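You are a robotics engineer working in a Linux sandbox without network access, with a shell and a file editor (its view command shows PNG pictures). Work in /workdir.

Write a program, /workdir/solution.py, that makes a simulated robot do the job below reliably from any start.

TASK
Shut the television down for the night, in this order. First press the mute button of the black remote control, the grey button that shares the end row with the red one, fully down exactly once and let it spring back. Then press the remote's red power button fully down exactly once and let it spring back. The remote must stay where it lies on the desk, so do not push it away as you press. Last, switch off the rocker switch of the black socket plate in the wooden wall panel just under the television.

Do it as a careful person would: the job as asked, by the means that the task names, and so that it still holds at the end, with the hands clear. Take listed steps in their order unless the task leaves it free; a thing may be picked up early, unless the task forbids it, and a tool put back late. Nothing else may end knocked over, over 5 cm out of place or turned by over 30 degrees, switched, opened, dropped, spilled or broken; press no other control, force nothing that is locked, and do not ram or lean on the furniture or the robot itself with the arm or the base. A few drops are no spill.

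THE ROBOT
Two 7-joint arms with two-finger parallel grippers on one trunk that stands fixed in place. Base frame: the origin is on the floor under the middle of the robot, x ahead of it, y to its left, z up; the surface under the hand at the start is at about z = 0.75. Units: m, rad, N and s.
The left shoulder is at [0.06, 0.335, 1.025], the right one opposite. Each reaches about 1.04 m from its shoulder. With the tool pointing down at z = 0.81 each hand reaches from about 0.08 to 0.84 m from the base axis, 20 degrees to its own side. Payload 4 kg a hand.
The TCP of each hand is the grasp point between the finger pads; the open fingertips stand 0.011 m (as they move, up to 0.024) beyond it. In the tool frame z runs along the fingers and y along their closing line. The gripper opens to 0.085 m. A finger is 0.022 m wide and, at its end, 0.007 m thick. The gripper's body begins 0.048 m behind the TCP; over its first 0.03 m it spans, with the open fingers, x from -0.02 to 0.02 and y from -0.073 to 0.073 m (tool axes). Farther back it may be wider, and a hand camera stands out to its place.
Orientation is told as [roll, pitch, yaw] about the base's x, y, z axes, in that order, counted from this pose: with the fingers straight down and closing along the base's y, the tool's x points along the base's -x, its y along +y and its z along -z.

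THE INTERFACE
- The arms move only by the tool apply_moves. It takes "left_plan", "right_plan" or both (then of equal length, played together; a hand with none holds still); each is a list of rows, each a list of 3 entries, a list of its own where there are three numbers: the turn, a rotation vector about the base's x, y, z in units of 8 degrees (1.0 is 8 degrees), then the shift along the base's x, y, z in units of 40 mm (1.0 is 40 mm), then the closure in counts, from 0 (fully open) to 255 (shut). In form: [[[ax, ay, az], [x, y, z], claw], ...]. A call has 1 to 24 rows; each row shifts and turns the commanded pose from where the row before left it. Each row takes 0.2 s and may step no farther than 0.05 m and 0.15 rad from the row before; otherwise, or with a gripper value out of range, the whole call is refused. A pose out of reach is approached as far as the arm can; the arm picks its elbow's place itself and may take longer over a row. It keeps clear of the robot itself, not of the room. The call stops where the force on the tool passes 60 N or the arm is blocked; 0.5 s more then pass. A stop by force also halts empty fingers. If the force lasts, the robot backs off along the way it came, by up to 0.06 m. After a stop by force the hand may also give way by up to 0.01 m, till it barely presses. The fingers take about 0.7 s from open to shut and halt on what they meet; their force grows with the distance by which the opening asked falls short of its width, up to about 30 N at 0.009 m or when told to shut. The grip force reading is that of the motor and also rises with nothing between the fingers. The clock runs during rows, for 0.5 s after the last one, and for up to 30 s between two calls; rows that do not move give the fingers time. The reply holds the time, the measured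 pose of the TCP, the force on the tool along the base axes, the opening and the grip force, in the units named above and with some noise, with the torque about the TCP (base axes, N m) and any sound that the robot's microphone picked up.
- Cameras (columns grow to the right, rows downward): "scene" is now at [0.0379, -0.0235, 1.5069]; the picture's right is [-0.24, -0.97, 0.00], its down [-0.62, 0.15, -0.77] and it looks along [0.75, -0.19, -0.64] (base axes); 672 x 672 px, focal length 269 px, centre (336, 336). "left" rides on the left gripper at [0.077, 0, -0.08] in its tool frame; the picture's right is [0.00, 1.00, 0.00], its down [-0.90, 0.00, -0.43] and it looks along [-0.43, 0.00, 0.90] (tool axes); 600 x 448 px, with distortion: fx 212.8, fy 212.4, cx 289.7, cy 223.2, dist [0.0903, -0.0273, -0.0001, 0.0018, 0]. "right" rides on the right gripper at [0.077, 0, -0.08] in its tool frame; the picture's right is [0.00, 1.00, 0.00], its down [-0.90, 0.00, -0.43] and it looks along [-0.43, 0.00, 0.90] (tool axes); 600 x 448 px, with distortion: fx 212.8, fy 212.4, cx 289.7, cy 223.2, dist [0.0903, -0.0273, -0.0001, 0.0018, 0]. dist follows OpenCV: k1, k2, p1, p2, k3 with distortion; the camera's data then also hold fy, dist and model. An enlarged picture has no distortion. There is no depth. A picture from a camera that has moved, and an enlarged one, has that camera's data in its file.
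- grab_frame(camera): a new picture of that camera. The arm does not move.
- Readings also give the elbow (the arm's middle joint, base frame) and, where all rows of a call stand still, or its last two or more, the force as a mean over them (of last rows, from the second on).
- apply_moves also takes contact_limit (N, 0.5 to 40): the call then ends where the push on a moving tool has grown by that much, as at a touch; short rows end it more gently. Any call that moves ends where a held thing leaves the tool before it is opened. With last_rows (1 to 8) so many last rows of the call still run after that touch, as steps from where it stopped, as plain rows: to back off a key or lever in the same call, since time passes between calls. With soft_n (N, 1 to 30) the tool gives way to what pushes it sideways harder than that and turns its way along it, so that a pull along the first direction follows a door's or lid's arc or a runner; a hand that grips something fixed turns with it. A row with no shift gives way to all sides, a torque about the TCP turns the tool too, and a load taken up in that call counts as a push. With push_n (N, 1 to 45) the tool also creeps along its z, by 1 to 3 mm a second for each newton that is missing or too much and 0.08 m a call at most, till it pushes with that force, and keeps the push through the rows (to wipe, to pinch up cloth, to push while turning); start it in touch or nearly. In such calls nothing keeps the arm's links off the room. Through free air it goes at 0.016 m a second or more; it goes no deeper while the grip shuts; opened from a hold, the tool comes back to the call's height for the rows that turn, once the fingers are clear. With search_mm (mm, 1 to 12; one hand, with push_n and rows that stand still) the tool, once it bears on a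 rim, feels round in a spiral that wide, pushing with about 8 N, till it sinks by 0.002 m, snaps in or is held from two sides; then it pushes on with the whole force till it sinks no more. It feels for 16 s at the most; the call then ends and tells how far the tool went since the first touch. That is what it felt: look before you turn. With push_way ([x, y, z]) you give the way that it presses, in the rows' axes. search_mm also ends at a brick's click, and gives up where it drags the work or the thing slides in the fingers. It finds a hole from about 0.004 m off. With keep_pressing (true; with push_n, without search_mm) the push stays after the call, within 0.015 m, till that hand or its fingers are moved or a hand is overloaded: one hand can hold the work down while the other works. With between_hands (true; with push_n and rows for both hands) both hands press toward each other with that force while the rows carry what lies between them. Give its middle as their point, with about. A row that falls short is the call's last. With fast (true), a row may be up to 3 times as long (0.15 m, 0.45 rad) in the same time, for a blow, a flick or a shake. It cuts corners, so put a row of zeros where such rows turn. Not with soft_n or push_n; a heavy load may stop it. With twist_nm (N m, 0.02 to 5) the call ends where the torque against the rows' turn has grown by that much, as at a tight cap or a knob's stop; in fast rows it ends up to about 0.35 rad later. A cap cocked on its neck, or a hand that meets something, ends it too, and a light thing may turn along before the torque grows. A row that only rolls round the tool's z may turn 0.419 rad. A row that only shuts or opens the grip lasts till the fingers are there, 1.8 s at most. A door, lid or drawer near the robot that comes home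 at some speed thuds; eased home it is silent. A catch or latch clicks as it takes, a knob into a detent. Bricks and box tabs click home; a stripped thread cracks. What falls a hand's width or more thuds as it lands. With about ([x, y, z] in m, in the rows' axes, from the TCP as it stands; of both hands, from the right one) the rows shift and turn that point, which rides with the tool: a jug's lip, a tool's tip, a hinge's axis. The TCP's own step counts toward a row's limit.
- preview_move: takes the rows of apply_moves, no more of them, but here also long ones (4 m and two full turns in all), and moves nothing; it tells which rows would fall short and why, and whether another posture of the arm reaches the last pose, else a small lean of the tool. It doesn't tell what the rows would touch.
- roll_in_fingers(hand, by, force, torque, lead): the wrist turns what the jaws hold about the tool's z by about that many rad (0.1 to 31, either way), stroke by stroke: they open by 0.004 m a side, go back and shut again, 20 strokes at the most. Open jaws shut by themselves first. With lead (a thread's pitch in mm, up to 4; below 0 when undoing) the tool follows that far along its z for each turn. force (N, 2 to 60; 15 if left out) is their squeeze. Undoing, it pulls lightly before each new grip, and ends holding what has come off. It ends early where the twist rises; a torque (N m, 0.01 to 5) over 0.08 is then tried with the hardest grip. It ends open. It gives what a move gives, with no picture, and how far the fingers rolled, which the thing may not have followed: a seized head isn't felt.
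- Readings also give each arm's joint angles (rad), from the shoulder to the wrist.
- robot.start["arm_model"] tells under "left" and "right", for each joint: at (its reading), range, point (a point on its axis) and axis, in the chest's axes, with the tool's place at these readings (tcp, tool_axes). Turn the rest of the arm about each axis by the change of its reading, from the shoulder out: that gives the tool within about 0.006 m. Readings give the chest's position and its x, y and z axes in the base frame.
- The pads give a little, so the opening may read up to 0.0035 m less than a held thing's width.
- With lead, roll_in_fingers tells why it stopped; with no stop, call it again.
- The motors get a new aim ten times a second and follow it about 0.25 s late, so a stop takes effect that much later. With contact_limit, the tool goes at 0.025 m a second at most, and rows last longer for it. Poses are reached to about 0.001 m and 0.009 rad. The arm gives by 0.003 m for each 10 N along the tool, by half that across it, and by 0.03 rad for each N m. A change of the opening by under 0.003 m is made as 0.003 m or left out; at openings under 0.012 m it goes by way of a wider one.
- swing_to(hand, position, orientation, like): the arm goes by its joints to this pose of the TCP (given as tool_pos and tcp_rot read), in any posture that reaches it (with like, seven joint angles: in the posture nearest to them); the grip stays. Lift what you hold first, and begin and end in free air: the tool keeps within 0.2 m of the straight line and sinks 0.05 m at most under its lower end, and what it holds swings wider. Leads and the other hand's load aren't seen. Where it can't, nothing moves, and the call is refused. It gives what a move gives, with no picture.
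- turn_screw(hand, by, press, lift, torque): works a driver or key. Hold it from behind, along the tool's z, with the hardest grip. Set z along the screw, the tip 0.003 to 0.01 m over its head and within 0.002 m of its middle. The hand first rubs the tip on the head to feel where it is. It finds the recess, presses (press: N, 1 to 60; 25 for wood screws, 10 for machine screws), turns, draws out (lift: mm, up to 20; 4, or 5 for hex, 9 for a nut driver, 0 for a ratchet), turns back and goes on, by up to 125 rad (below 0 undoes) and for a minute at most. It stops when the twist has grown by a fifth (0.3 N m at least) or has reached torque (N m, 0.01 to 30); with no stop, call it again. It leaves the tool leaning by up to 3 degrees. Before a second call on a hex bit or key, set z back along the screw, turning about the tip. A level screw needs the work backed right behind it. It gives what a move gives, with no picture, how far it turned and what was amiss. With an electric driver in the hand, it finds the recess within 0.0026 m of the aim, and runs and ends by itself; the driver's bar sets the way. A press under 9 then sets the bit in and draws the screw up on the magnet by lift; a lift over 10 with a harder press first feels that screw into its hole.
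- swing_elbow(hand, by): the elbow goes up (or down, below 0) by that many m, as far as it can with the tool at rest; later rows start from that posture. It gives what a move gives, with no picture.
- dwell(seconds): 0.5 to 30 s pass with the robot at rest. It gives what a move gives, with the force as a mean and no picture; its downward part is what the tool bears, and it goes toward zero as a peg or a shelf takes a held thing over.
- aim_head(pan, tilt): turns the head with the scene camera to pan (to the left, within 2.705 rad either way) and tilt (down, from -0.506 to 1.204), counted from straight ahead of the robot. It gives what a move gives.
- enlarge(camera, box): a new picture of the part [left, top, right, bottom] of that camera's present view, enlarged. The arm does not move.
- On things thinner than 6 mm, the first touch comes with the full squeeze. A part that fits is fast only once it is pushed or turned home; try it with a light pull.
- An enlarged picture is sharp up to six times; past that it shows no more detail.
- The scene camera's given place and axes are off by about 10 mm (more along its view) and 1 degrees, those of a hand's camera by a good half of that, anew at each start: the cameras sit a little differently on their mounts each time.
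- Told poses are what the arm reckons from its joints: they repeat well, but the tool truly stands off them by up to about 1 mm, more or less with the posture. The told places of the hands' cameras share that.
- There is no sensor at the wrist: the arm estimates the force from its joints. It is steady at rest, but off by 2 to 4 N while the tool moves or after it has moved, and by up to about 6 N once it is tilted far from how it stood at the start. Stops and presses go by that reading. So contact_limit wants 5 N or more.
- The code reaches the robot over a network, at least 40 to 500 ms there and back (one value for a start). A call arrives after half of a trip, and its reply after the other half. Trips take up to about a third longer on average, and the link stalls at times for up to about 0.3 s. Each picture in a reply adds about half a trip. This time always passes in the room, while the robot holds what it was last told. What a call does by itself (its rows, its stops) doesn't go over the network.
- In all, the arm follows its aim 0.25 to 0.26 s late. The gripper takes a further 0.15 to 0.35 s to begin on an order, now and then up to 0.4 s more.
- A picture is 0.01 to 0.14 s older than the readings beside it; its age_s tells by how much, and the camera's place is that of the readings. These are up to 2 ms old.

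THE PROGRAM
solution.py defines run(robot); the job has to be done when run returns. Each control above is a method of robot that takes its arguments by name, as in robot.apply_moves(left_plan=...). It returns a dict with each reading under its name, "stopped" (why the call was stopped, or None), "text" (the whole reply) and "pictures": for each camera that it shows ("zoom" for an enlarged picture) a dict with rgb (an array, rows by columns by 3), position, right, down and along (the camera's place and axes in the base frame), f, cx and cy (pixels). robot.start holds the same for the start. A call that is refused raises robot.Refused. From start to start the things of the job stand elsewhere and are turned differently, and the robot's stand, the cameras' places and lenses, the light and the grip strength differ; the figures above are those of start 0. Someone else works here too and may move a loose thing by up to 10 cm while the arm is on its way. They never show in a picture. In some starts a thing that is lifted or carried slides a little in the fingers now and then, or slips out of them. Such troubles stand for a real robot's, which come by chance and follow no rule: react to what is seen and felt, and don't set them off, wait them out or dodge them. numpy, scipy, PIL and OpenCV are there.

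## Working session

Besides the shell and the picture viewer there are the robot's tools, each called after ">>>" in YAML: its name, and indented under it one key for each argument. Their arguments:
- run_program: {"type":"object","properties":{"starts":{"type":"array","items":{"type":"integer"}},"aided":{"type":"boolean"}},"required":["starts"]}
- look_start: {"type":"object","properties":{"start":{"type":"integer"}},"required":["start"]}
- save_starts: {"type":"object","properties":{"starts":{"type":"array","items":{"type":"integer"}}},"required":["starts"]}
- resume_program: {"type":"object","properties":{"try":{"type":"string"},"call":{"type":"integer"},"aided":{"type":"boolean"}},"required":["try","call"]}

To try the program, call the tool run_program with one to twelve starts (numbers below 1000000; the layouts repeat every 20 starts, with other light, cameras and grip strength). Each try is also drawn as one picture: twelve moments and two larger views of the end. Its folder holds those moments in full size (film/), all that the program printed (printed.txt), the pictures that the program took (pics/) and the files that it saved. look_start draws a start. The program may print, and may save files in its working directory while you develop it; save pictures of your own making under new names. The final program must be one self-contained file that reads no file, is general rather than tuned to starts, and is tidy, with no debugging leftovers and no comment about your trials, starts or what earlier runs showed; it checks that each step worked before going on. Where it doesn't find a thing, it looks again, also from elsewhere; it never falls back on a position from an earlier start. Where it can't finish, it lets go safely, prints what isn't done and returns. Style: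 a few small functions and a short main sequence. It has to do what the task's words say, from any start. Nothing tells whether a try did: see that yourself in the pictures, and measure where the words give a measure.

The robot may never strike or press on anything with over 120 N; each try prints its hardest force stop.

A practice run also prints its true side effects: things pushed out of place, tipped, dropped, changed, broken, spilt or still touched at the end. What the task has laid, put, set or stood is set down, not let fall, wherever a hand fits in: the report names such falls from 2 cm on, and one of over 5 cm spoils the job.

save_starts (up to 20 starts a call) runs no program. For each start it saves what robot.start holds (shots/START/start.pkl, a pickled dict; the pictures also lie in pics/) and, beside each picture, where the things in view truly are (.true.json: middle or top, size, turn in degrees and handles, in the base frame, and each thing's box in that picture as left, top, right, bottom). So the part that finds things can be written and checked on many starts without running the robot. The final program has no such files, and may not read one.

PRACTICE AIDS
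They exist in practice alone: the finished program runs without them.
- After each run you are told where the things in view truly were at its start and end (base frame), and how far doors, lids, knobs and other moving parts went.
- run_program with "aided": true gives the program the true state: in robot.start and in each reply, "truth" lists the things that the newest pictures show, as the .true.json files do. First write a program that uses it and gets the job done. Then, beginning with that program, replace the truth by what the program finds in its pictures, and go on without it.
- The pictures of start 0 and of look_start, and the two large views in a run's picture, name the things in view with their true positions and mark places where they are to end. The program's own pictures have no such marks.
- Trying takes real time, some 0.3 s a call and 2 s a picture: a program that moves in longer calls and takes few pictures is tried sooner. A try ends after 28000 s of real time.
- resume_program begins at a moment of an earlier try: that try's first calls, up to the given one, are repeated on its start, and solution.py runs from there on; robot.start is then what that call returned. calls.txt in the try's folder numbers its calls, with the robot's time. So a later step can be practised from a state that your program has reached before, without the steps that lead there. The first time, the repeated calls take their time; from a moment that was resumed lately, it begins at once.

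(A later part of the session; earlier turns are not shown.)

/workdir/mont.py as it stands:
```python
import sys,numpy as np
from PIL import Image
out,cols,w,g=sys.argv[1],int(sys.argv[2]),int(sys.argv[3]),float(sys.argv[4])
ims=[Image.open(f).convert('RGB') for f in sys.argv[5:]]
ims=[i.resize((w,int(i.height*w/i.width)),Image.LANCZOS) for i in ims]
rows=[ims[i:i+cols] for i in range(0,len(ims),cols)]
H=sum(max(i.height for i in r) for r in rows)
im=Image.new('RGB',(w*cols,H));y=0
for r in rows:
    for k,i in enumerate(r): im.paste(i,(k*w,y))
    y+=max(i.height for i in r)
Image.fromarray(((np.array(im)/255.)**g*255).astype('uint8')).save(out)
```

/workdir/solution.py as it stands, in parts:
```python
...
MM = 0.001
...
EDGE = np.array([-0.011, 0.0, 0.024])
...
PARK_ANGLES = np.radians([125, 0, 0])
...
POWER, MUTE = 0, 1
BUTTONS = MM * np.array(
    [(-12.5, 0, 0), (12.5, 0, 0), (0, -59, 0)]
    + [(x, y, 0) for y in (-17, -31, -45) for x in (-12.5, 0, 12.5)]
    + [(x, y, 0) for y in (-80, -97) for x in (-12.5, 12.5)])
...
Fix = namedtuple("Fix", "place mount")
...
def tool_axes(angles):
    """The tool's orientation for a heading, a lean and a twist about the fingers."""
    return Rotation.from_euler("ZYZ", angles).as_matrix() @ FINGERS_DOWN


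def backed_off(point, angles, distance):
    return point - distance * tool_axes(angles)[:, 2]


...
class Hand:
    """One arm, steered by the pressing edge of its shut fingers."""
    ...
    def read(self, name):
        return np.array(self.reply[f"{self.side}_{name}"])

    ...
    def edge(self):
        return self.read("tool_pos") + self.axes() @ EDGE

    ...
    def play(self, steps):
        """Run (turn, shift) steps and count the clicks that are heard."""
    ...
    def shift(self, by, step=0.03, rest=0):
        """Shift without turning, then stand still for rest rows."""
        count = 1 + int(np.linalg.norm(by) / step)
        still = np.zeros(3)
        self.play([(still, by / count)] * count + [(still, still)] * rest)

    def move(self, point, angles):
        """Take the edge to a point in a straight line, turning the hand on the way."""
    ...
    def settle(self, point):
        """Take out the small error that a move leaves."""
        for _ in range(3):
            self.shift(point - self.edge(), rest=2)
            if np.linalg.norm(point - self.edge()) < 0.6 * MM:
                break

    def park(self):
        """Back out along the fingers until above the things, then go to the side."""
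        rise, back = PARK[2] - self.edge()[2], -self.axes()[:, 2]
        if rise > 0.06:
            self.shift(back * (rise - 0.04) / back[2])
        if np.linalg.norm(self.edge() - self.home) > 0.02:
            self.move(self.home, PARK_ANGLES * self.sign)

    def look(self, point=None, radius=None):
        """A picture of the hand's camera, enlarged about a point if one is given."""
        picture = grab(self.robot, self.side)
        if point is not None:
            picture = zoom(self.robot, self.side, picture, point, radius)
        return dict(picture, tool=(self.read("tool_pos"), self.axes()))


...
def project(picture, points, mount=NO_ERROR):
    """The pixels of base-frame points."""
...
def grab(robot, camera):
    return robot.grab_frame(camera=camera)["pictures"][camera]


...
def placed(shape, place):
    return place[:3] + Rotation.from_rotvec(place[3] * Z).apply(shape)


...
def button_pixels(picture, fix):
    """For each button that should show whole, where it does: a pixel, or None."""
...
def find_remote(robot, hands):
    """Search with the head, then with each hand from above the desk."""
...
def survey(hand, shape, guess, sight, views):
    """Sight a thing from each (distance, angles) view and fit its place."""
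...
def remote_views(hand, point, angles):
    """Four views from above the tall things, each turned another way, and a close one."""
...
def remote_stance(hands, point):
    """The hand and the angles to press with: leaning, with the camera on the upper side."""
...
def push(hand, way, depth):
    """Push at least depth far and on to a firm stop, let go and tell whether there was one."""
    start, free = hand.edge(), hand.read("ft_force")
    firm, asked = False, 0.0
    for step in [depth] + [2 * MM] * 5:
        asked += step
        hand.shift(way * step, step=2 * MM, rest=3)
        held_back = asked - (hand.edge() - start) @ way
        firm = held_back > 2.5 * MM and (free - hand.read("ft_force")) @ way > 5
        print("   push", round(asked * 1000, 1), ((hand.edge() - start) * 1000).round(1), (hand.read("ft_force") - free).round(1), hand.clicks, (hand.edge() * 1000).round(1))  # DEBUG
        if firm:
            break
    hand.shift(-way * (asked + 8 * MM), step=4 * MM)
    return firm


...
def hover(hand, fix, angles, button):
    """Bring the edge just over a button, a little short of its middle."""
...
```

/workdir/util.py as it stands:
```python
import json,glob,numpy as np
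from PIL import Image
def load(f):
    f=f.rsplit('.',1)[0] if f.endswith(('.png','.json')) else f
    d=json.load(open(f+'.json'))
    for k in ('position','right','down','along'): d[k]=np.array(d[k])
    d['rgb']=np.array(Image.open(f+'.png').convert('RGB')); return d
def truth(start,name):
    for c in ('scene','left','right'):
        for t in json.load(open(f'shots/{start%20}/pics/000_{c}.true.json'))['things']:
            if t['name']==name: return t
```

View /tmp/m.png

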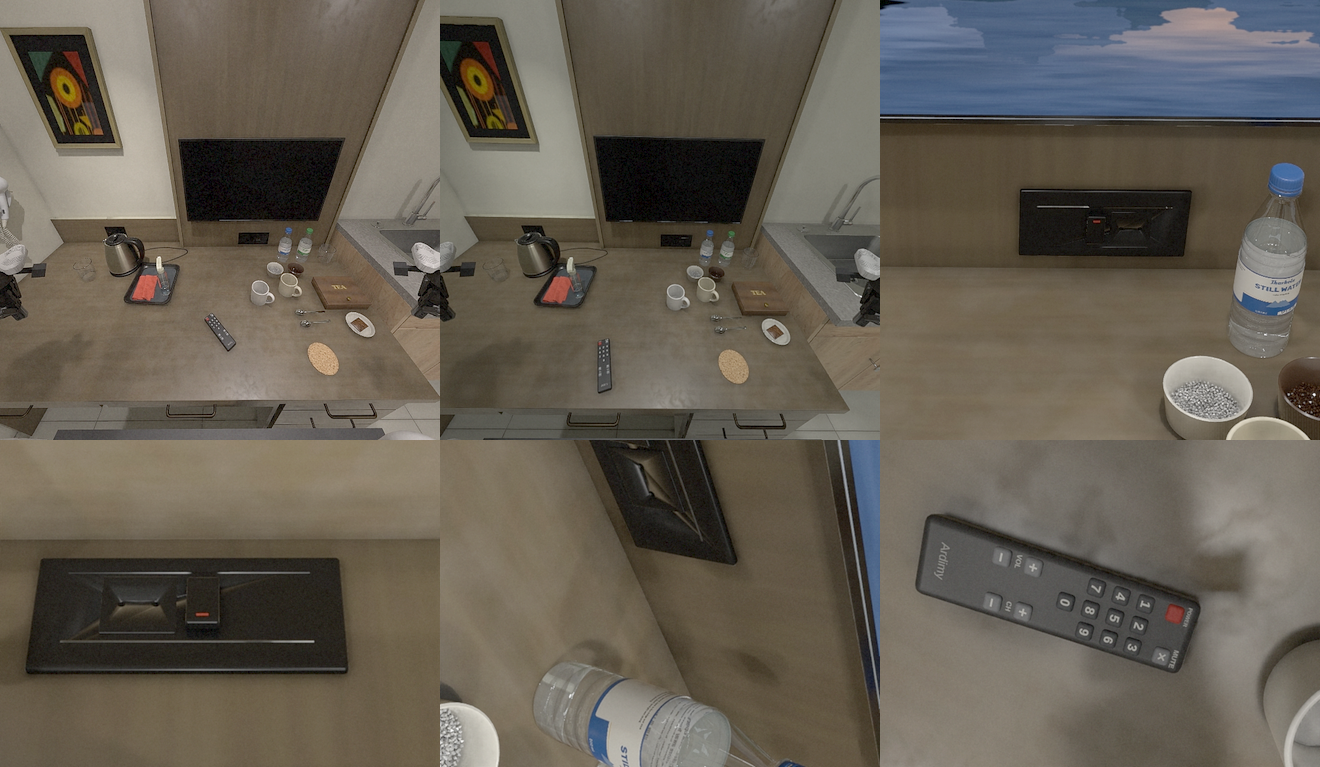

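View /tmp/n.png

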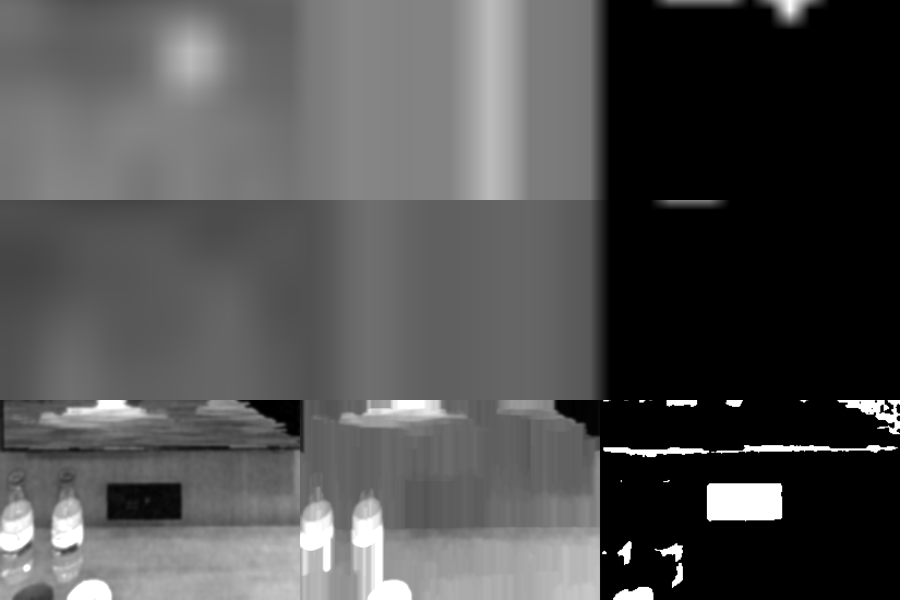

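```bash
cd /workdir && R=runs/009_start; ls ${R}24/film; python3 mont.py /tmp/m.png 4 320 0.6 ${R}24/pics/000_scene.png ${R}24/pics/005_scene.png ${R}25/pics/000_scene.png ${R}25/pics/008_scene.png ${R}23/pics/055_scene.png ${R}27/pics/053_scene.png ${R}28/pics/*5[0-9]_scene.png runs/008_start12/pics/*5[0-9]_scene.png runs/008_start13/pics/*5[0-9]_scene.png runs/008_start17/pics/*5[0-9]_scene.png runs/006_start19/pics/*5[0-9]_scene.png runs/008_start18/pics/*5[0-9]_scene.png
```

```text
00_0s.png
01_11s.png
02_16s.png
03_30s.png
04_36s.png
05_47s.png
06_53s.png
07_61s.png
08_63s.png
09_68s.png
10_70s.png
11_72s.pngTraceback (most recent call last):
  File "/workdir/mont.py", line 4, in <module>
    ims=[Image.open(f).convert('RGB') for f in sys.argv[5:]]
         ~~~~~~~~~~^^^
    fp = builtins.open(filename, "rb")
FileNotFoundError: [Errno 2] No such file or directory: 'runs/008_start17/pics/*5[0-9]_scene.png'
```

View /tmp/m.png

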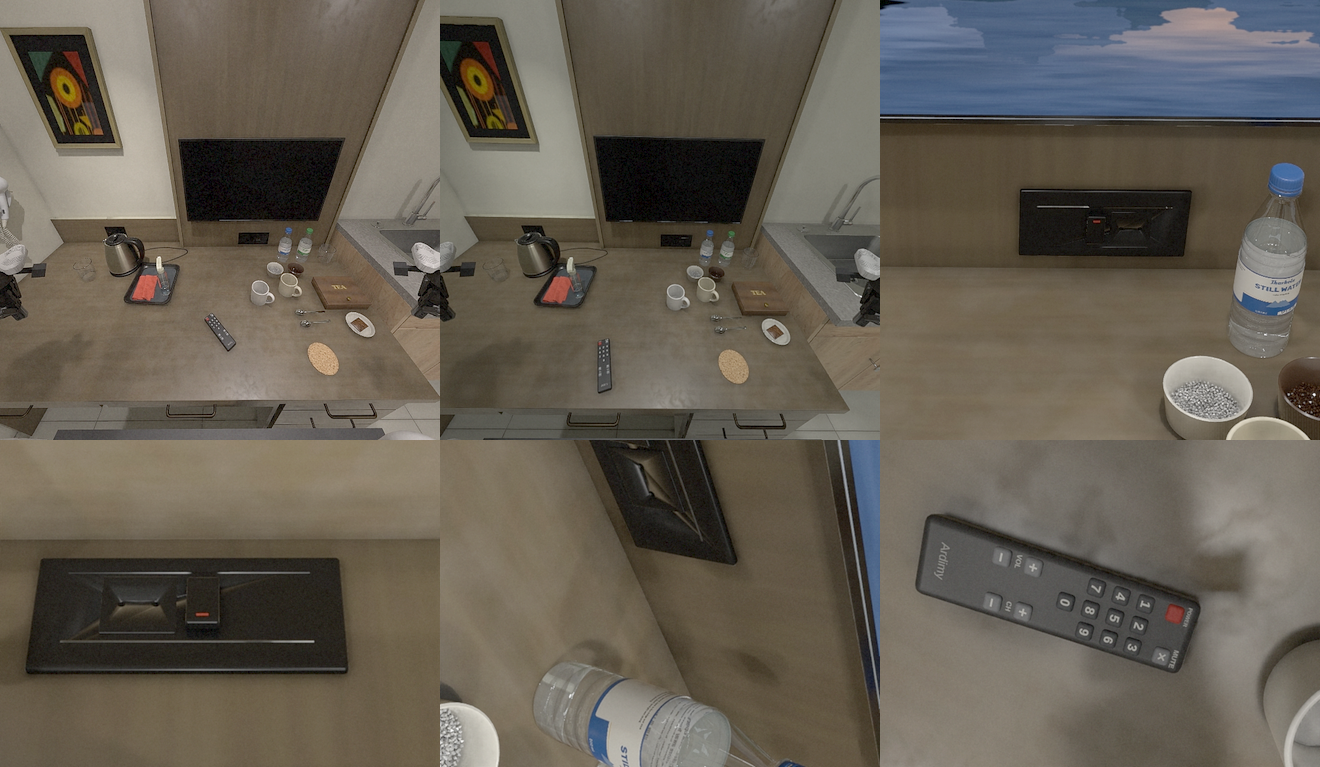

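View /workdir/runs/009_start25/film.png

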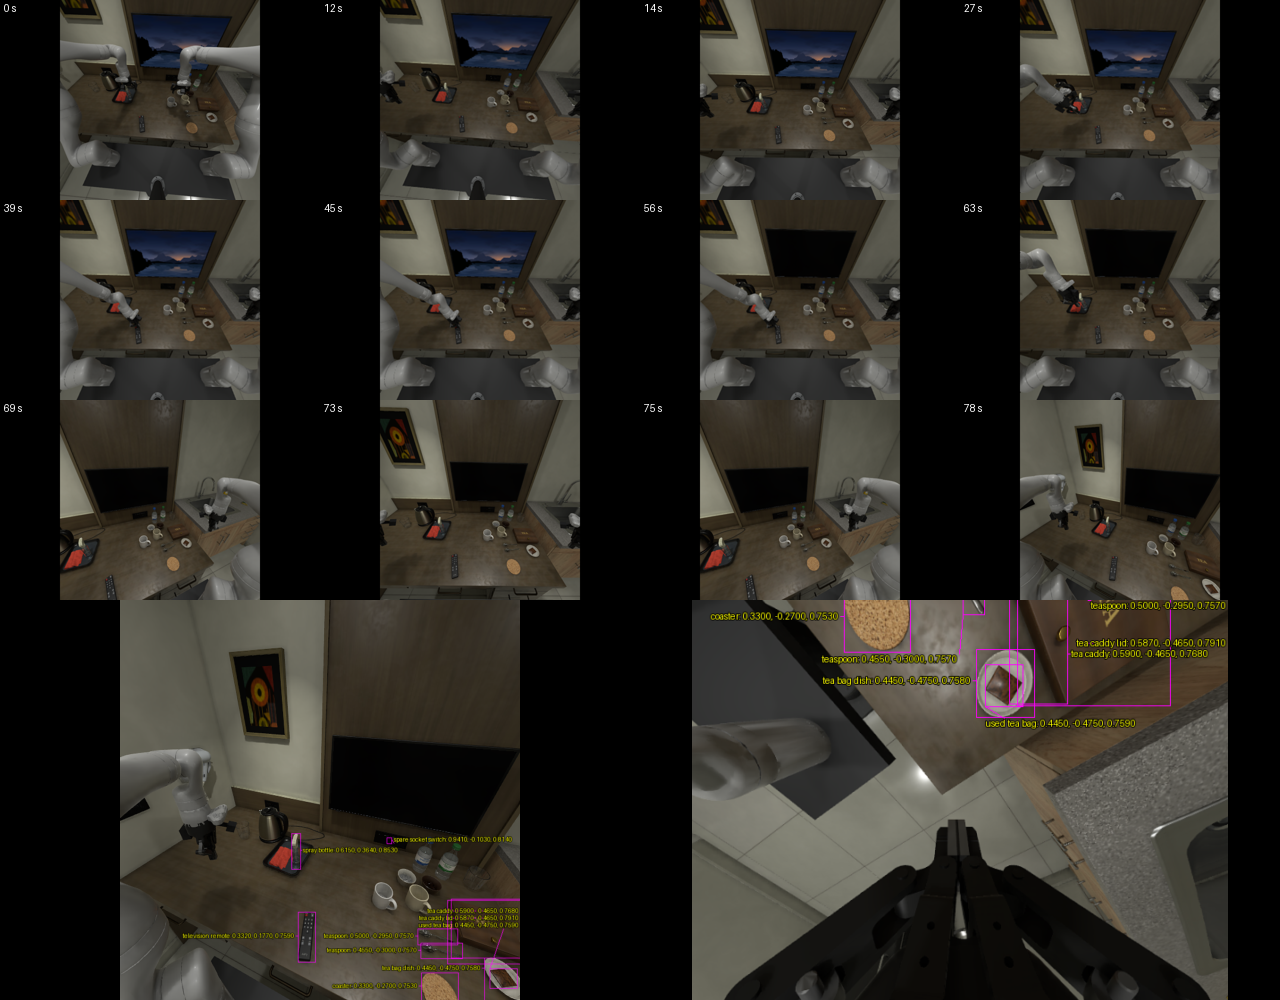

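```bash
cd /workdir && cat > tv.py <<'E'
import sys,glob,numpy as np
from PIL import Image
from util import truth
for d in sorted(glob.glob('runs/*_start*')):
    if len(sys.argv)>1 and d[5:8]<sys.argv[1]: continue
    n=int(d.split('start')[1].split('_')[0]); out=[]
    for f in sorted(glob.glob(d+'/film/*.png')):
        a=np.array(Image.open(f).convert('RGB')).astype(float)
        out.append(int(((a[...,2]>1.5*a[...,0]+15)).mean()*1000))
    t=truth(n,'television remote'); sw=truth(n,'spare socket switch')
    p=open(d+'/printed.txt').read()
    c=np.array(t['centre']); h=t['yaw']+90
    print(d[5:],'P' if 'power' in p.replace('the power','') else '-',out[-6:],c[:2],'head',(h+180)%360-180, 'sw',sw and sw['centre'][:2])
E
python3 tv.py
```

```text
002_start1 - [55, 54, 54, 54, 54, 54] [0.431 0.049] head 173.0 sw [0.941, -0.203]
003_start1 - [45, 45, 45, 45, 45, 43] [0.431 0.049] head 173.0 sw [0.941, -0.203]
004_start0 P [30, 30, 29, 30, 30, 30] [ 0.68  -0.097] head 106.0 sw [0.941, -0.153]
005_start11 - [43, 43, 43, 43, 42, 43] [0.702 0.113] head 2.0 sw [0.941, -0.153]
005_start15 P [30, 30, 27, 30, 30, 30] [0.415 0.237] head 175.0 sw [0.941, -0.153]
005_start17 - [40, 44, 44, 40, 44, 44] [ 0.399 -0.14 ] head -68.0 sw [0.941, -0.153]
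005_start18 - [25, 36, 36, 35, 35, 36] [ 0.284 -0.007] head 170.0 sw [0.941, -0.153]
005_start19 - [39, 34, 44, 39, 38, 44] [ 0.67  -0.026] head 1.0 sw [0.941, -0.153]
005_start2 P [32, 32, 28, 32, 32, 32] [0.672 0.157] head -58.0 sw [0.991, -0.153]
006_start11 P [42, 21, 30, 30, 30, 30] [0.702 0.113] head 2.0 sw [0.941, -0.153]
006_start17 - [44, 44, 44, 44, 44, 44] [ 0.399 -0.14 ] head -68.0 sw [0.941, -0.153]
006_start18 - [36, 36, 36, 35, 35, 36] [ 0.284 -0.007] head 170.0 sw [0.941, -0.153]
006_start19 P [44, 31, 31, 31, 31, 31] [ 0.67  -0.026] head 1.0 sw [0.941, -0.153]
007_start17 - [43, 42, 42, 42, 44, 44] [ 0.399 -0.14 ] head -68.0 sw [0.941, -0.153]
007_start18 - [35, 34, 34, 34, 36, 36] [ 0.284 -0.007] head 170.0 sw [0.941, -0.153]
008_start12 P [36, 26, 26, 26, 26, 26] [ 0.315 -0.066] head -26.0 sw [0.941, -0.153]
008_start13 P [40, 29, 28, 29, 28, 29] [0.375 0.09 ] head 47.0 sw [0.991, -0.153]
008_start17 P [31, 27, 30, 31, 30, 31] [ 0.399 -0.14 ] head -68.0 sw [0.941, -0.153]
008_start18 P [35, 21, 25, 26, 26, 26] [ 0.284 -0.007] head 170.0 sw [0.941, -0.153]
009_start23 P [34, 34, 17, 24, 24, 24] [0.539 0.031] head -76.0 sw [0.941, -0.153]
009_start24 P [0, 0, 0, 0, 0, 0] [0.423 0.001] head 39.0 sw [0.941, -0.203]
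009_start25 P [0, 0, 0, 0, 0, 0] [0.331 0.177] head 15.0 sw [0.941, -0.103]
009_start26 P [27, 20, 16, 20, 16, 20] [0.325 0.112] head 139.0 sw [0.941, -0.103]
009_start27 P [30, 21, 20, 21, 21, 21] [ 0.307 -0.053] head 84.0 sw [0.991, -0.153]
009_start28 P [38, 26, 25, 26, 26, 26] [0.369 0.07 ] head 151.0 sw [0.991, -0.153]
```

```bash
cd /workdir && cp solution.py main.py && sed '/# DEBUG/d' main.py > solution.py && cat >> solution.py <<'E'


def tv(robot):
    a = grab(robot, "scene")["rgb"].astype(float)
    return int((a[..., 2] > 1.5 * a[..., 0] + 15).mean() * 1000)


def run(robot):
    hands = [Hand(robot, "left"), Hand(robot, "right")]
    for hand in hands:
        hand.park()
    for turn in range(2):
        guess = find_remote(robot, hands)
        hand, angles = remote_stance(hands, guess[:3])
        fix = survey(hand, BUTTONS, guess, sight_remote, remote_views(hand, guess[:3], angles))
        print("place", fix.place[:2].round(3), "heading", round(np.degrees(fix.place[3]) + 90) % 360, "tv", tv(robot))
        for depth, step in ((12.5, 2), (15, 0.6), (12.5, 6)):
            hover(hand, fix, angles, POWER)
            hand.shift(-Z * depth * MM, step=step * MM, rest=3)
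            down = (hand.reply.get("heard"), hand.read("ft_force").round(1)[2], tv(robot))
            hand.shift(Z * 0.03, step=4 * MM)
            print(depth, step, "down", down, "up", hand.reply.get("heard"), tv(robot))
        if turn:
            break
        mid = placed(np.array([0, -0.063, 0]), fix.place)
        head = fix.place[3] + np.pi / 2
        head += np.pi * np.round((hand.angles[0] - head) / np.pi)
        a = np.array([head, 0, 0])
        hand.shift(0.1 * Z)
        hand.move(mid + 0.12 * Z + tool_axes(a) @ (EDGE * X), a)
        global SHUT
        SHUT = 0
        hand.shift(0 * Z, rest=4)
        hand.shift(-0.144 * Z, rest=1)
        SHUT = 255
        hand.shift(0 * Z, rest=5)
        hand.shift(0.1 * Z)
        want = np.radians(15 if guess[1] < 0 else 120)
        by = (want - fix.place[3] - np.pi / 2 + np.pi) % (2 * np.pi) - np.pi
        b = a + [by, 0, 0]
        hand.move(np.array([0.33, 0.10, hand.edge()[2]]), b)
        hand.shift(-0.1 * Z, rest=1)
        SHUT = 0
        hand.shift(0 * Z, rest=5)
        hand.shift(0.12 * Z)
        SHUT = 255
        hand.park()
E
```

```text
(no output)
```

>>> run_program:
  starts: [12,25]
  aided: true

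```text
start 12: the program ran to its end; ended at 174 s after 118 calls; force stops 0; side effects: remote was pushed out of place; picture: runs/010_start12/film.png
truly, at the start (base frame, m): remote mute button middle [0.367, -0.105, 0.769], slid to -0.0 (shut 0.0, open 0.002); remote power button middle [0.378, -0.083, 0.769], slid to -0.0 (shut 0.0, open 0.002); spare socket switch middle [0.941, -0.153, 0.814], turned to 14.0 degrees (shut 0.0, open 14.0); television remote middle [0.315, -0.066, 0.759], turned -116.0 degrees; tea caddy lid middle [0.587, -0.515, 0.791], turned to -0.0 degrees (shut 0.0, open 100.0); tea caddy middle [0.59, -0.515, 0.768], turned -90.0 degrees; used tea bag middle [0.445, -0.525, 0.759]; teaspoon middle [0.5, -0.345, 0.757], turned 94.0 degrees; tea bag dish middle [0.445, -0.525, 0.758], turned -90.0 degrees; mug middle [0.6, -0.285, 0.792], turned -140.0 degrees; teaspoon middle [0.455, -0.35, 0.757], turned 98.0 degrees; lid middle [0.83, -0.43, 0.96], turned -110.0 degrees; remote number seven button middle [0.337, -0.063, 0.769], slid to -0.0 (shut 0.0, open 0.002); remote volume up button middle [0.306, -0.048, 0.769], slid to -0.0 (shut 0.0, open 0.002); remote number four button middle [0.35, -0.069, 0.769], slid to -0.0 (shut 0.0, open 0.002); remote volume down button middle [0.291, -0.04, 0.769], slid to -0.0 (shut 0.0, open 0.002)
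truly, at the end (base frame, m): remote mute button middle [0.381, 0.103, 0.769], slid to -0.0 (shut 0.0, open 0.002); remote power button middle [0.375, 0.127, 0.769], slid to -0.0 (shut 0.0, open 0.002); spare socket switch middle [0.941, -0.153, 0.814], turned to 14.0 degrees (shut 0.0, open 14.0); television remote middle [0.317, 0.098, 0.759], turned -74.0 degrees; remote number one button middle [0.358, 0.122, 0.769], slid to -0.0 (shut 0.0, open 0.002); remote number two button middle [0.362, 0.11, 0.769], slid to -0.0 (shut 0.0, open 0.002); remote number three button middle [0.365, 0.098, 0.769], slid to -0.0 (shut 0.0, open 0.002); remote number four button middle [0.345, 0.119, 0.769], slid to -0.0 (shut 0.0, open 0.002); remote number five button middle [0.348, 0.106, 0.769], slid to -0.0 (shut 0.0, open 0.002); remote number six button middle [0.351, 0.094, 0.769], slid to -0.0 (shut 0.0, open 0.002); remote number seven button middle [0.331, 0.115, 0.769], slid to -0.0 (shut 0.0, open 0.002); remote number eight button middle [0.335, 0.103, 0.769], slid to -0.0 (shut 0.0, open 0.002); remote number nine button middle [0.338, 0.091, 0.769], slid to -0.0 (shut 0.0, open 0.002); remote number zero button middle [0.321, 0.099, 0.769], slid to -0.0 (shut 0.0, open 0.002); remote volume up button middle [0.297, 0.105, 0.769], slid to -0.0 (shut 0.0, open 0.002); remote channel up button middle [0.304, 0.081, 0.769], slid to -0.0 (shut 0.0, open 0.002)
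truly, parts that move: remote mute button slides from 0 (shut) to 2 (open) mm: -0 at the start, -0 to -0 on the way, -0 at the end; remote power button slides from 0 (shut) to 2 (open) mm: -0 at the start, -0 to 2 on the way, -0 at the end; spare socket switch turns from 0 (shut) to 14 (open) degrees: 14 at the start, 14 to 14 on the way, 14 at the end; tea caddy lid turns from 0 (shut) to 100 (open) degrees: -0 at the start, -0 to -0 on the way, -0 at the end; remote number seven button slides from 0 (shut) to 2 (open) mm: -0 at the start, -0 to -0 on the way, -0 at the end; remote volume up button slides from 0 (shut) to 2 (open) mm: -0 at the start, -0 to -0 on the way, -0 at the end; remote number four button slides from 0 (shut) to 2 (open) mm: -0 at the start, -0 to -0 on the way, -0 at the end; remote volume down button slides from 0 (shut) to 2 (open) mm: -0 at the start, -0 to -0 on the way, -0 at the end
place [ 0.373 -0.095] heading 333 tv 59
12.5 2 down ('click', np.float64(12.4), 59) up None 59
15 0.6 down (None, np.float64(16.0), 59) up None 59
12.5 6 down ('click', np.float64(11.8), 59) up None 59
place [0.379 0.113] heading 16 tv 59
12.5 2 down ('click', np.float64(11.5), 0) up None 0
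15 0.6 down (None, np.float64(16.8), 59) up None 0
12.5 6 down ('click', np.float64(10.9), 59) up None 59

start 25: the program ran to its end; ended at 168 s after 117 calls; force stops 0; side effects: remote was pushed out of place; picture: runs/010_start25/film.png
truly, at the start (base frame, m): remote mute button middle [0.396, 0.182, 0.769], slid to -0.0 (shut 0.0, open 0.002); remote power button middle [0.389, 0.206, 0.769], slid to -0.0 (shut 0.0, open 0.002); spare socket switch middle [0.941, -0.103, 0.814], turned to 14.0 degrees (shut 0.0, open 14.0); television remote middle [0.331, 0.177, 0.759], turned -75.0 degrees; spray bottle middle [0.615, 0.364, 0.853], turned -165.0 degrees; mug middle [0.56, -0.095, 0.792], turned -125.0 degrees; mug middle [0.6, -0.235, 0.792], turned -140.0 degrees; tray middle [0.66, 0.433, 0.759], turned -93.0 degrees; teaspoon middle [0.5, -0.295, 0.757], turned 94.0 degrees; red cloth middle [0.632, 0.469, 0.761], its own corners [[0.575, 0.414, 0.756], [0.559, 0.426, 0.757], [0.694, 0.429, 0.759], [0.708, 0.436, 0.756]], 43% lying open; remote number one button middle [0.373, 0.201, 0.769], slid to -0.0 (shut 0.0, open 0.002); teaspoon middle [0.455, -0.3, 0.757], turned 98.0 degrees; remote number two button middle [0.376, 0.189, 0.769], slid to -0.0 (shut 0.0, open 0.002); remote number three button middle [0.38, 0.177, 0.769], slid to -0.0 (shut 0.0, open 0.002); remote number four button middle [0.359, 0.197, 0.769], slid to -0.0 (shut 0.0, open 0.002); remote number five button middle [0.363, 0.185, 0.769], slid to -0.0 (shut 0.0, open 0.002)
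truly, at the end (base frame, m): remote mute button middle [0.314, 0.151, 0.769], slid to -0.0 (shut 0.0, open 0.002); remote power button middle [0.293, 0.139, 0.769], slid to -0.0 (shut 0.0, open 0.002); spare socket switch middle [0.941, -0.103, 0.814], turned to 14.0 degrees (shut 0.0, open 14.0); television remote middle [0.335, 0.09, 0.759], turned 30.0 degrees; remote number one button middle [0.301, 0.124, 0.769], slid to -0.0 (shut 0.0, open 0.002); remote number two button middle [0.312, 0.13, 0.769], slid to -0.0 (shut 0.0, open 0.002); remote number three button middle [0.323, 0.137, 0.769], slid to -0.0 (shut 0.0, open 0.002); remote number four button middle [0.308, 0.112, 0.769], slid to -0.0 (shut 0.0, open 0.002); remote number five button middle [0.319, 0.118, 0.769], slid to -0.0 (shut 0.0, open 0.002); remote number six button middle [0.33, 0.125, 0.769], slid to -0.0 (shut 0.0, open 0.002); remote number seven button middle [0.315, 0.1, 0.769], slid to -0.0 (shut 0.0, open 0.002); remote number eight button middle [0.326, 0.106, 0.769], slid to -0.0 (shut 0.0, open 0.002); remote number nine button middle [0.337, 0.113, 0.769], slid to -0.0 (shut 0.0, open 0.002); remote number zero button middle [0.333, 0.094, 0.769], slid to -0.0 (shut 0.0, open 0.002); remote volume up button middle [0.333, 0.07, 0.769], slid to -0.0 (shut 0.0, open 0.002); remote channel up button middle [0.355, 0.082, 0.769], slid to -0.0 (shut 0.0, open 0.002)
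truly, parts that move: remote mute button slides from 0 (shut) to 2 (open) mm: -0 at the start, -0 to -0 on the way, -0 at the end; remote power button slides from 0 (shut) to 2 (open) mm: -0 at the start, -0 to 2 on the way, -0 at the end; spare socket switch turns from 0 (shut) to 14 (open) degrees: 14 at the start, 14 to 14 on the way, 14 at the end; remote number one button slides from 0 (shut) to 2 (open) mm: -0 at the start, -0 to -0 on the way, -0 at the end; remote number two button slides from 0 (shut) to 2 (open) mm: -0 at the start, -0 to -0 on the way, -0 at the end; remote number three button slides from 0 (shut) to 2 (open) mm: -0 at the start, -0 to -0 on the way, -0 at the end; remote number four button slides from 0 (shut) to 2 (open) mm: -0 at the start, -0 to -0 on the way, -0 at the end; remote number five button slides from 0 (shut) to 2 (open) mm: -0 at the start, -0 to -0 on the way, -0 at the end
place [0.392 0.194] heading 15 tv 53
12.5 2 down ('click', np.float64(6.8), 0) up None 0
15 0.6 down (None, np.float64(15.0), 53) up None 53
12.5 6 down ('click', np.float64(7.2), 0) up None 0
place [0.303 0.145] heading 120 tv 0
12.5 2 down ('click', np.float64(13.3), 0) up None 0
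15 0.6 down (None, np.float64(19.9), 0) up None 0
12.5 6 down ('click', np.float64(11.2), 0) up None 0
```

```bash
cd /workdir && grep -n aim_head runs/010_start12/calls.txt; tail -36 runs/010_start12/calls.txt | tr '\n' ';'; sed '/# DEBUG/d' main.py > solution.py && cat >> solution.py <<'E'


def tv(robot):
    r = robot.grab_frame(camera="scene")
    a = r["pictures"]["scene"]["rgb"].astype(float)
    return ("ON" if (a[..., 2] > 1.5 * a[..., 0] + 15).mean() > 0.01 else "off") + ("*" if r.get("heard") else "")


def run(robot):
    hands = [Hand(robot, "left"), Hand(robot, "right")]
    for hand in hands:
        hand.angles = PARK_ANGLES * hand.sign
    guess = find_remote(robot, hands)
    hand, angles = remote_stance(hands, guess[:3])
    fix = survey(hand, BUTTONS, guess, sight_remote, remote_views(hand, guess[:3], angles))
    print("place", fix.place.round(4), tv(robot))
    for depth, step, hold in ((12.5, 2, 0), (11, 2, 4), (15, 0.7, 0), (15, 2, 3), (15, 0.7, 2), (18, 2, 2), (12.5, 2, 3)):
        hover(hand, fix, angles, POWER)
        log = [tv(robot)]
        def note():
            log.append(f"[{hand.reply.get('heard') or ''} {hand.read('ft_force')[2]:.0f}N {(hand.edge() * 1000 % 100).round(1)} {tv(robot)}]")
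        hand.shift(-Z * depth * MM, step=step * MM, rest=2)
        note()
        for _ in range(hold):
            hand.shift(0 * Z, rest=5)
            note()
        hand.shift(Z * 0.03, step=4 * MM)
        note()
        print(depth, step, *log)
E
```

```text
5:5 16.2 s aim_head
68:68 110.5 s aim_head
83 131.2 s apply_moves;84 131.5 s grab_frame;85 131.9 s enlarge;86 132.4 s grab_frame;87 133.7 s apply_moves;88 133.9 s grab_frame;89 135.3 s apply_moves;90 136.6 s apply_moves;91 138.0 s apply_moves;92 139.4 s apply_moves;93 139.6 s grab_frame;94 142.6 s apply_moves;95 142.8 s grab_frame;96 145.3 s apply_moves;97 145.6 s grab_frame;98 147.2 s apply_moves;99 147.5 s grab_frame;100 148.9 s apply_moves;101 150.2 s apply_moves;102 150.5 s grab_frame;103 156.3 s apply_moves;104 158.1 s apply_moves;105 158.3 s grab_frame;106 160.8 s apply_moves;107 161.1 s grab_frame;108 162.4 s apply_moves;109 162.7 s grab_frame;110 164.0 s apply_moves;111 165.4 s apply_moves;112 166.8 s apply_moves;113 168.2 s apply_moves;114 168.5 s grab_frame;115 170.6 s apply_moves;116 170.9 s grab_frame;117 173.4 s apply_moves;118 173.7 s grab_frame;
```

>>> resume_program:
  try: "010_start12"
  call: 67
  aided: true

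```text
start 12: the program crashed; ended at 240 s after 108 calls; force stops 0; side effects: remote was pushed out of place; picture: runs/011_start12/film.png
truly, at the start (base frame, m): remote mute button middle [0.367, -0.105, 0.769], slid to -0.0 (shut 0.0, open 0.002); remote power button middle [0.378, -0.083, 0.769], slid to -0.0 (shut 0.0, open 0.002); spare socket switch middle [0.941, -0.153, 0.814], turned to 14.0 degrees (shut 0.0, open 14.0); television remote middle [0.315, -0.066, 0.759], turned -116.0 degrees; tea caddy lid middle [0.587, -0.515, 0.791], turned to -0.0 degrees (shut 0.0, open 100.0); tea caddy middle [0.59, -0.515, 0.768], turned -90.0 degrees; used tea bag middle [0.445, -0.525, 0.759]; teaspoon middle [0.5, -0.345, 0.757], turned 94.0 degrees; tea bag dish middle [0.445, -0.525, 0.758], turned -90.0 degrees; mug middle [0.6, -0.285, 0.792], turned -140.0 degrees; teaspoon middle [0.455, -0.35, 0.757], turned 98.0 degrees; lid middle [0.83, -0.43, 0.96], turned -110.0 degrees; remote number seven button middle [0.337, -0.063, 0.769], slid to -0.0 (shut 0.0, open 0.002); remote volume up button middle [0.306, -0.048, 0.769], slid to -0.0 (shut 0.0, open 0.002); remote number four button middle [0.35, -0.069, 0.769], slid to -0.0 (shut 0.0, open 0.002); remote volume down button middle [0.291, -0.04, 0.769], slid to -0.0 (shut 0.0, open 0.002)
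truly, at the end (base frame, m): remote mute button middle [0.381, 0.103, 0.769], slid to -0.0 (shut 0.0, open 0.002); remote power button middle [0.374, 0.127, 0.769], slid to -0.0 (shut 0.0, open 0.002); spare socket switch middle [0.941, -0.153, 0.814], turned to 14.0 degrees (shut 0.0, open 14.0); television remote middle [0.316, 0.098, 0.759], turned -75.0 degrees; remote number one button middle [0.357, 0.122, 0.769], slid to -0.0 (shut 0.0, open 0.002); remote number two button middle [0.361, 0.11, 0.769], slid to -0.0 (shut 0.0, open 0.002); remote number four button middle [0.344, 0.118, 0.769], slid to -0.0 (shut 0.0, open 0.002); remote number three button middle [0.364, 0.098, 0.769], slid to -0.0 (shut 0.0, open 0.002); remote number five button middle [0.347, 0.106, 0.769], slid to -0.0 (shut 0.0, open 0.002); remote number six button middle [0.351, 0.094, 0.769], slid to -0.0 (shut 0.0, open 0.002); remote number seven button middle [0.33, 0.115, 0.769], slid to -0.0 (shut 0.0, open 0.002); remote number eight button middle [0.334, 0.103, 0.769], slid to -0.0 (shut 0.0, open 0.002); remote number nine button middle [0.337, 0.091, 0.769], slid to -0.0 (shut 0.0, open 0.002); remote number zero button middle [0.32, 0.099, 0.769], slid to -0.0 (shut 0.0, open 0.002); remote volume up button middle [0.297, 0.105, 0.769], slid to -0.0 (shut 0.0, open 0.002); remote channel up button middle [0.303, 0.081, 0.769], slid to -0.0 (shut 0.0, open 0.002)
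truly, parts that move: remote mute button slides from 0 (shut) to 2 (open) mm: -0 at the start, -0 to -0 on the way, -0 at the end; remote power button slides from 0 (shut) to 2 (open) mm: -0 at the start, -0 to 2 on the way, -0 at the end; spare socket switch turns from 0 (shut) to 14 (open) degrees: 14 at the start, 14 to 14 on the way, 14 at the end; tea caddy lid turns from 0 (shut) to 100 (open) degrees: -0 at the start, -0 to -0 on the way, -0 at the end; remote number seven button slides from 0 (shut) to 2 (open) mm: -0 at the start, -0 to -0 on the way, -0 at the end; remote volume up button slides from 0 (shut) to 2 (open) mm: -0 at the start, -0 to -0 on the way, -0 at the end; remote number four button slides from 0 (shut) to 2 (open) mm: -0 at the start, -0 to -0 on the way, -0 at the end; remote volume down button slides from 0 (shut) to 2 (open) mm: -0 at the start, -0 to -0 on the way, -0 at the end
place [0.3789 0.1128 0.772  4.9846] ON
12.5 2 ON [click 12N [76.4 25.4 68.9] off] [ 1N [76.3 25.4 95.6] off]
11 2 off [click 7N [75.8 25.1 69. ] ON] [ 7N [75.8 25.1 69. ] ON] [ 7N [75.8 25.1 69. ] ON] [ 7N [75.8 25.1 69. ] ON] [ 7N [75.8 25.1 69. ] ON] [ 2N [76.1 25.4 97.5] ON]
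15 0.7 ON [click 18N [77.3 25.2 68.6] off] [ 0N [77.  26.1 92.8] off]
15 2 off [click 13N [76.6 26.3 68.7] ON] [ 13N [76.7 26.1 68.7] ON] [ 13N [76.6 25.9 68.7] ON] [ 13N [76.6 25.9 68.7] ON] [ 1N [75.7 25.6 94.2] off]
15 0.7 off [click 18N [76.8 25.1 68.7] ON] [ 18N [77.  24.9 68.7] ON] [ 18N [77.1 24.8 68.7] ON] [ 1N [76.4 25.4 93.1] ON]
18 2 ON [click 22N [76.2 25.1 68.7] off] [ 21N [76.5 24.9 68.7] off] [ 21N [76.7 24.8 68.7] off] [ 2N [76.3 25.2 91.4] off]
Traceback (most recent call last):
  File "solution.py", line 575, in run
    hover(hand, fix, angles, POWER)
    ~~~~~^^^^^^^^^^^^^^^^^^^^^^^^^^
  File "solution.py", line 488, in hover
    confirm_remote(hand, fix)
    ~~~~~~~~~~~~~~^^^^^^^^^^^
  File "solution.py", line 481, in confirm_remote
    raise Trouble("the remote has been moved")
<run_path>.Trouble: the remote has been moved
```

```bash
cd /workdir && sed '/# DEBUG/d' main.py > solution.py && cat >> solution.py <<'E'


def tv(robot):
    r = robot.grab_frame(camera="scene")
    a = r["pictures"]["scene"]["rgb"].astype(float)
    return (a[..., 2] > 1.5 * a[..., 0] + 15).mean() > 0.01


def refit(hand, fix, angles):
    hand.move(backed_off(fix.place[:3], angles, 0.09), angles)
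    picture = hand.look()
    pixels = {i: p for i, p in button_pixels(picture, fix).items() if p is not None}
    def res(v):
        pl = fix.place + [v[0], v[1], 0, v[2]]
        return np.append((project(picture, placed(BUTTONS, pl)[list(pixels)], fix.mount) - list(pixels.values())).ravel(), v[2] * 20)
    v = least_squares(res, np.zeros(3), x_scale=0.01).x
    return Fix(fix.place + [v[0], v[1], 0, v[2]], fix.mount)


def run(robot):
    hands = [Hand(robot, "left"), Hand(robot, "right")]
    for hand in hands:
        hand.angles = PARK_ANGLES * hand.sign
    guess = find_remote(robot, hands)
    hand, angles = remote_stance(hands, guess[:3])
    fix = survey(hand, BUTTONS, guess, sight_remote, remote_views(hand, guess[:3], angles))
    state = tv(robot)
    for depth, up in ((14, 1.0), (14, 4), (14, 40), (12, 4), (12, 40)):
        log = []
        for i in range(12):
            if i % 3 == 0:
                fix = refit(hand, fix, angles)
            top = placed(BUTTONS[POWER], fix.place) + MM * Rotation.from_rotvec(angles[0] * Z).apply(X)
            hand.move(top + 12 * MM * Z, angles)
            hand.settle(top + 6 * MM * Z)
            hand.clicks = 0
            hand.shift(-Z * depth * MM, step=2 * MM, rest=3)
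            force, mid = hand.read("ft_force")[2], tv(robot)
            hand.shift(Z * (0.03 if up > 2 else 0.014), step=up * MM)
            end = tv(robot)
            log.append(f"{force:.0f}{'' if mid != state else 'D'}{'' if end == mid else 'U'}{'' if hand.clicks == 1 else 'c%d' % hand.clicks}")
            state = end
        print(depth, up, *log, fix.place.round(4))
E
```

```text
(no output)
```

>>> resume_program:
  try: "010_start12"
  call: 67
  aided: true

```text
start 12: the program ran to its end; ended at 744 s after 476 calls; force stops 0; side effects: remote was pushed out of place; picture: runs/012_start12/film.png
truly, at the start (base frame, m): remote mute button middle [0.367, -0.105, 0.769], slid to -0.0 (shut 0.0, open 0.002); remote power button middle [0.378, -0.083, 0.769], slid to -0.0 (shut 0.0, open 0.002); spare socket switch middle [0.941, -0.153, 0.814], turned to 14.0 degrees (shut 0.0, open 14.0); television remote middle [0.315, -0.066, 0.759], turned -116.0 degrees; tea caddy lid middle [0.587, -0.515, 0.791], turned to -0.0 degrees (shut 0.0, open 100.0); tea caddy middle [0.59, -0.515, 0.768], turned -90.0 degrees; used tea bag middle [0.445, -0.525, 0.759]; teaspoon middle [0.5, -0.345, 0.757], turned 94.0 degrees; tea bag dish middle [0.445, -0.525, 0.758], turned -90.0 degrees; mug middle [0.6, -0.285, 0.792], turned -140.0 degrees; teaspoon middle [0.455, -0.35, 0.757], turned 98.0 degrees; lid middle [0.83, -0.43, 0.96], turned -110.0 degrees; remote number seven button middle [0.337, -0.063, 0.769], slid to -0.0 (shut 0.0, open 0.002); remote volume up button middle [0.306, -0.048, 0.769], slid to -0.0 (shut 0.0, open 0.002); remote number four button middle [0.35, -0.069, 0.769], slid to -0.0 (shut 0.0, open 0.002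); remote volume down button middle [0.291, -0.04, 0.769], slid to -0.0 (shut 0.0, open 0.002)
truly, at the end (base frame, m): remote mute button middle [0.374, 0.107, 0.769], slid to -0.0 (shut 0.0, open 0.002); remote power button middle [0.366, 0.131, 0.769], slid to -0.0 (shut 0.0, open 0.002); spare socket switch middle [0.941, -0.153, 0.814], turned to 14.0 degrees (shut 0.0, open 14.0); television remote middle [0.309, 0.101, 0.759], turned -73.0 degrees; remote number one button middle [0.35, 0.126, 0.769], slid to -0.0 (shut 0.0, open 0.002); remote number two button middle [0.354, 0.114, 0.769], slid to -0.0 (shut 0.0, open 0.002); remote number three button middle [0.357, 0.102, 0.769], slid to -0.0 (shut 0.0, open 0.002); remote number four button middle [0.337, 0.122, 0.769], slid to -0.0 (shut 0.0, open 0.002); remote number five button middle [0.34, 0.11, 0.769], slid to -0.0 (shut 0.0, open 0.002); remote number six button middle [0.344, 0.098, 0.769], slid to -0.0 (shut 0.0, open 0.002); remote number seven button middle [0.323, 0.118, 0.769], slid to -0.0 (shut 0.0, open 0.002); remote number eight button middle [0.327, 0.106, 0.769], slid to -0.0 (shut 0.0, open 0.002); remote number nine button middle [0.331, 0.094, 0.769], slid to -0.0 (shut 0.0, open 0.002); remote number zero button middle [0.314, 0.102, 0.769], slid to -0.0 (shut 0.0, open 0.002); remote volume up button middle [0.29, 0.108, 0.769], slid to -0.0 (shut 0.0, open 0.002); remote channel up button middle [0.297, 0.084, 0.769], slid to -0.0 (shut 0.0, open 0.002)
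truly, parts that move: remote mute button slides from 0 (shut) to 2 (open) mm: -0 at the start, -0 to -0 on the way, -0 at the end; remote power button slides from 0 (shut) to 2 (open) mm: -0 at the start, -0 to 2 on the way, -0 at the end; spare socket switch turns from 0 (shut) to 14 (open) degrees: 14 at the start, 14 to 14 on the way, 14 at the end; tea caddy lid turns from 0 (shut) to 100 (open) degrees: -0 at the start, -0 to -0 on the way, -0 at the end; remote number seven button slides from 0 (shut) to 2 (open) mm: -0 at the start, -0 to -0 on the way, -0 at the end; remote volume up button slides from 0 (shut) to 2 (open) mm: -0 at the start, -0 to -0 on the way, -0 at the end; remote number four button slides from 0 (shut) to 2 (open) mm: -0 at the start, -0 to -0 on the way, -0 at the end; remote volume down button slides from 0 (shut) to 2 (open) mm: -0 at the start, -0 to -0 on the way, -0 at the end
14 1.0 15D 14 15 16 17 15 14 14 14 14 15 15 [0.3779 0.1111 0.772  4.9754]
14 4 13 14 13 13 13U 14 17 13 14 14D 14 14 [0.3775 0.1113 0.772  4.9751]
14 40 13 14 13U 13 12 13 14 13 14 16 14 14 [0.3732 0.1151 0.772  4.9938]
12 4 9 9 8 8 7 9 8 10 7 8 8 10 [0.3713 0.1153 0.772  4.9987]
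12 40 9 9 9D 9 7 10 9 8 10 9 7 10 [0.3705 0.1162 0.772  5.0046]
```

```bash
cd /workdir && sed -n '/^def tv/,/^def run(robot):$/p' solution.py | sed '$d' > /tmp/helpers.py && sed '/# DEBUG/d' main.py > solution.py && echo >> solution.py && cat /tmp/helpers.py >> solution.py && cat >> solution.py <<'E'
def run(robot):
    hands = [Hand(robot, "left"), Hand(robot, "right")]
    for hand in hands:
        hand.angles = PARK_ANGLES * hand.sign
    guess = find_remote(robot, hands)
    hand, angles = remote_stance(hands, guess[:3])
    fix = survey(hand, BUTTONS, guess, sight_remote, remote_views(hand, guess[:3], angles))
    state = [tv(robot)]
    top = placed(BUTTONS[POWER], fix.place) + MM * Rotation.from_rotvec(angles[0] * Z).apply(X)
    hand.move(top + 12 * MM * Z, angles)
    hand.settle(top + 3 * MM * Z)
    z = lambda: hand.edge()[2] * 1000 - 700
    def step(dz, look=True):
        hand.shift(Z * dz * MM, step=2 * MM, rest=1)
        now = tv(robot) if look else state[0]
        out = f"{z():.1f}/{hand.read('ft_force')[2]:.0f}" + (f"<{hand.reply['heard']}>" if hand.reply.get("heard") else "") + ("T" if now != state[0] else "")
        state[0] = now
        return out
    log = []
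    while hand.read("ft_force")[2] < 7:
        log.append(step(-0.35, z() < 71.6))
    print("down", *log)
    for h in (69.3, 69.6, 69.9, 70.2, 70.5, 70.8, 71.2):
        log, total = [], 0
        while z() < h:
            log.append(step(0.4, False)); total += 0.4
        print("up to", h, log[-1], step(0), "down", step(-total))
    hand.shift(6 * MM * Z)
    d = -6 * MM * Z
    hand.play([(0 * Z, d / 3)] * 3 + [(0 * Z, 0 * Z)] * 2 + [(0 * Z, -d / 3)] * 3 + [(0 * Z, 0 * Z)] * 2 + [(0 * Z, d / 3)] * 3 + [(0 * Z, 0 * Z)] * 2)
    print("double", repr(hand.reply.get("heard")), [l for l in hand.reply["text"].split("\n") if "click" in l], tv(robot) != state[0])
    hand.shift(0.05 * Z)
E
```

```text
(no output)
```

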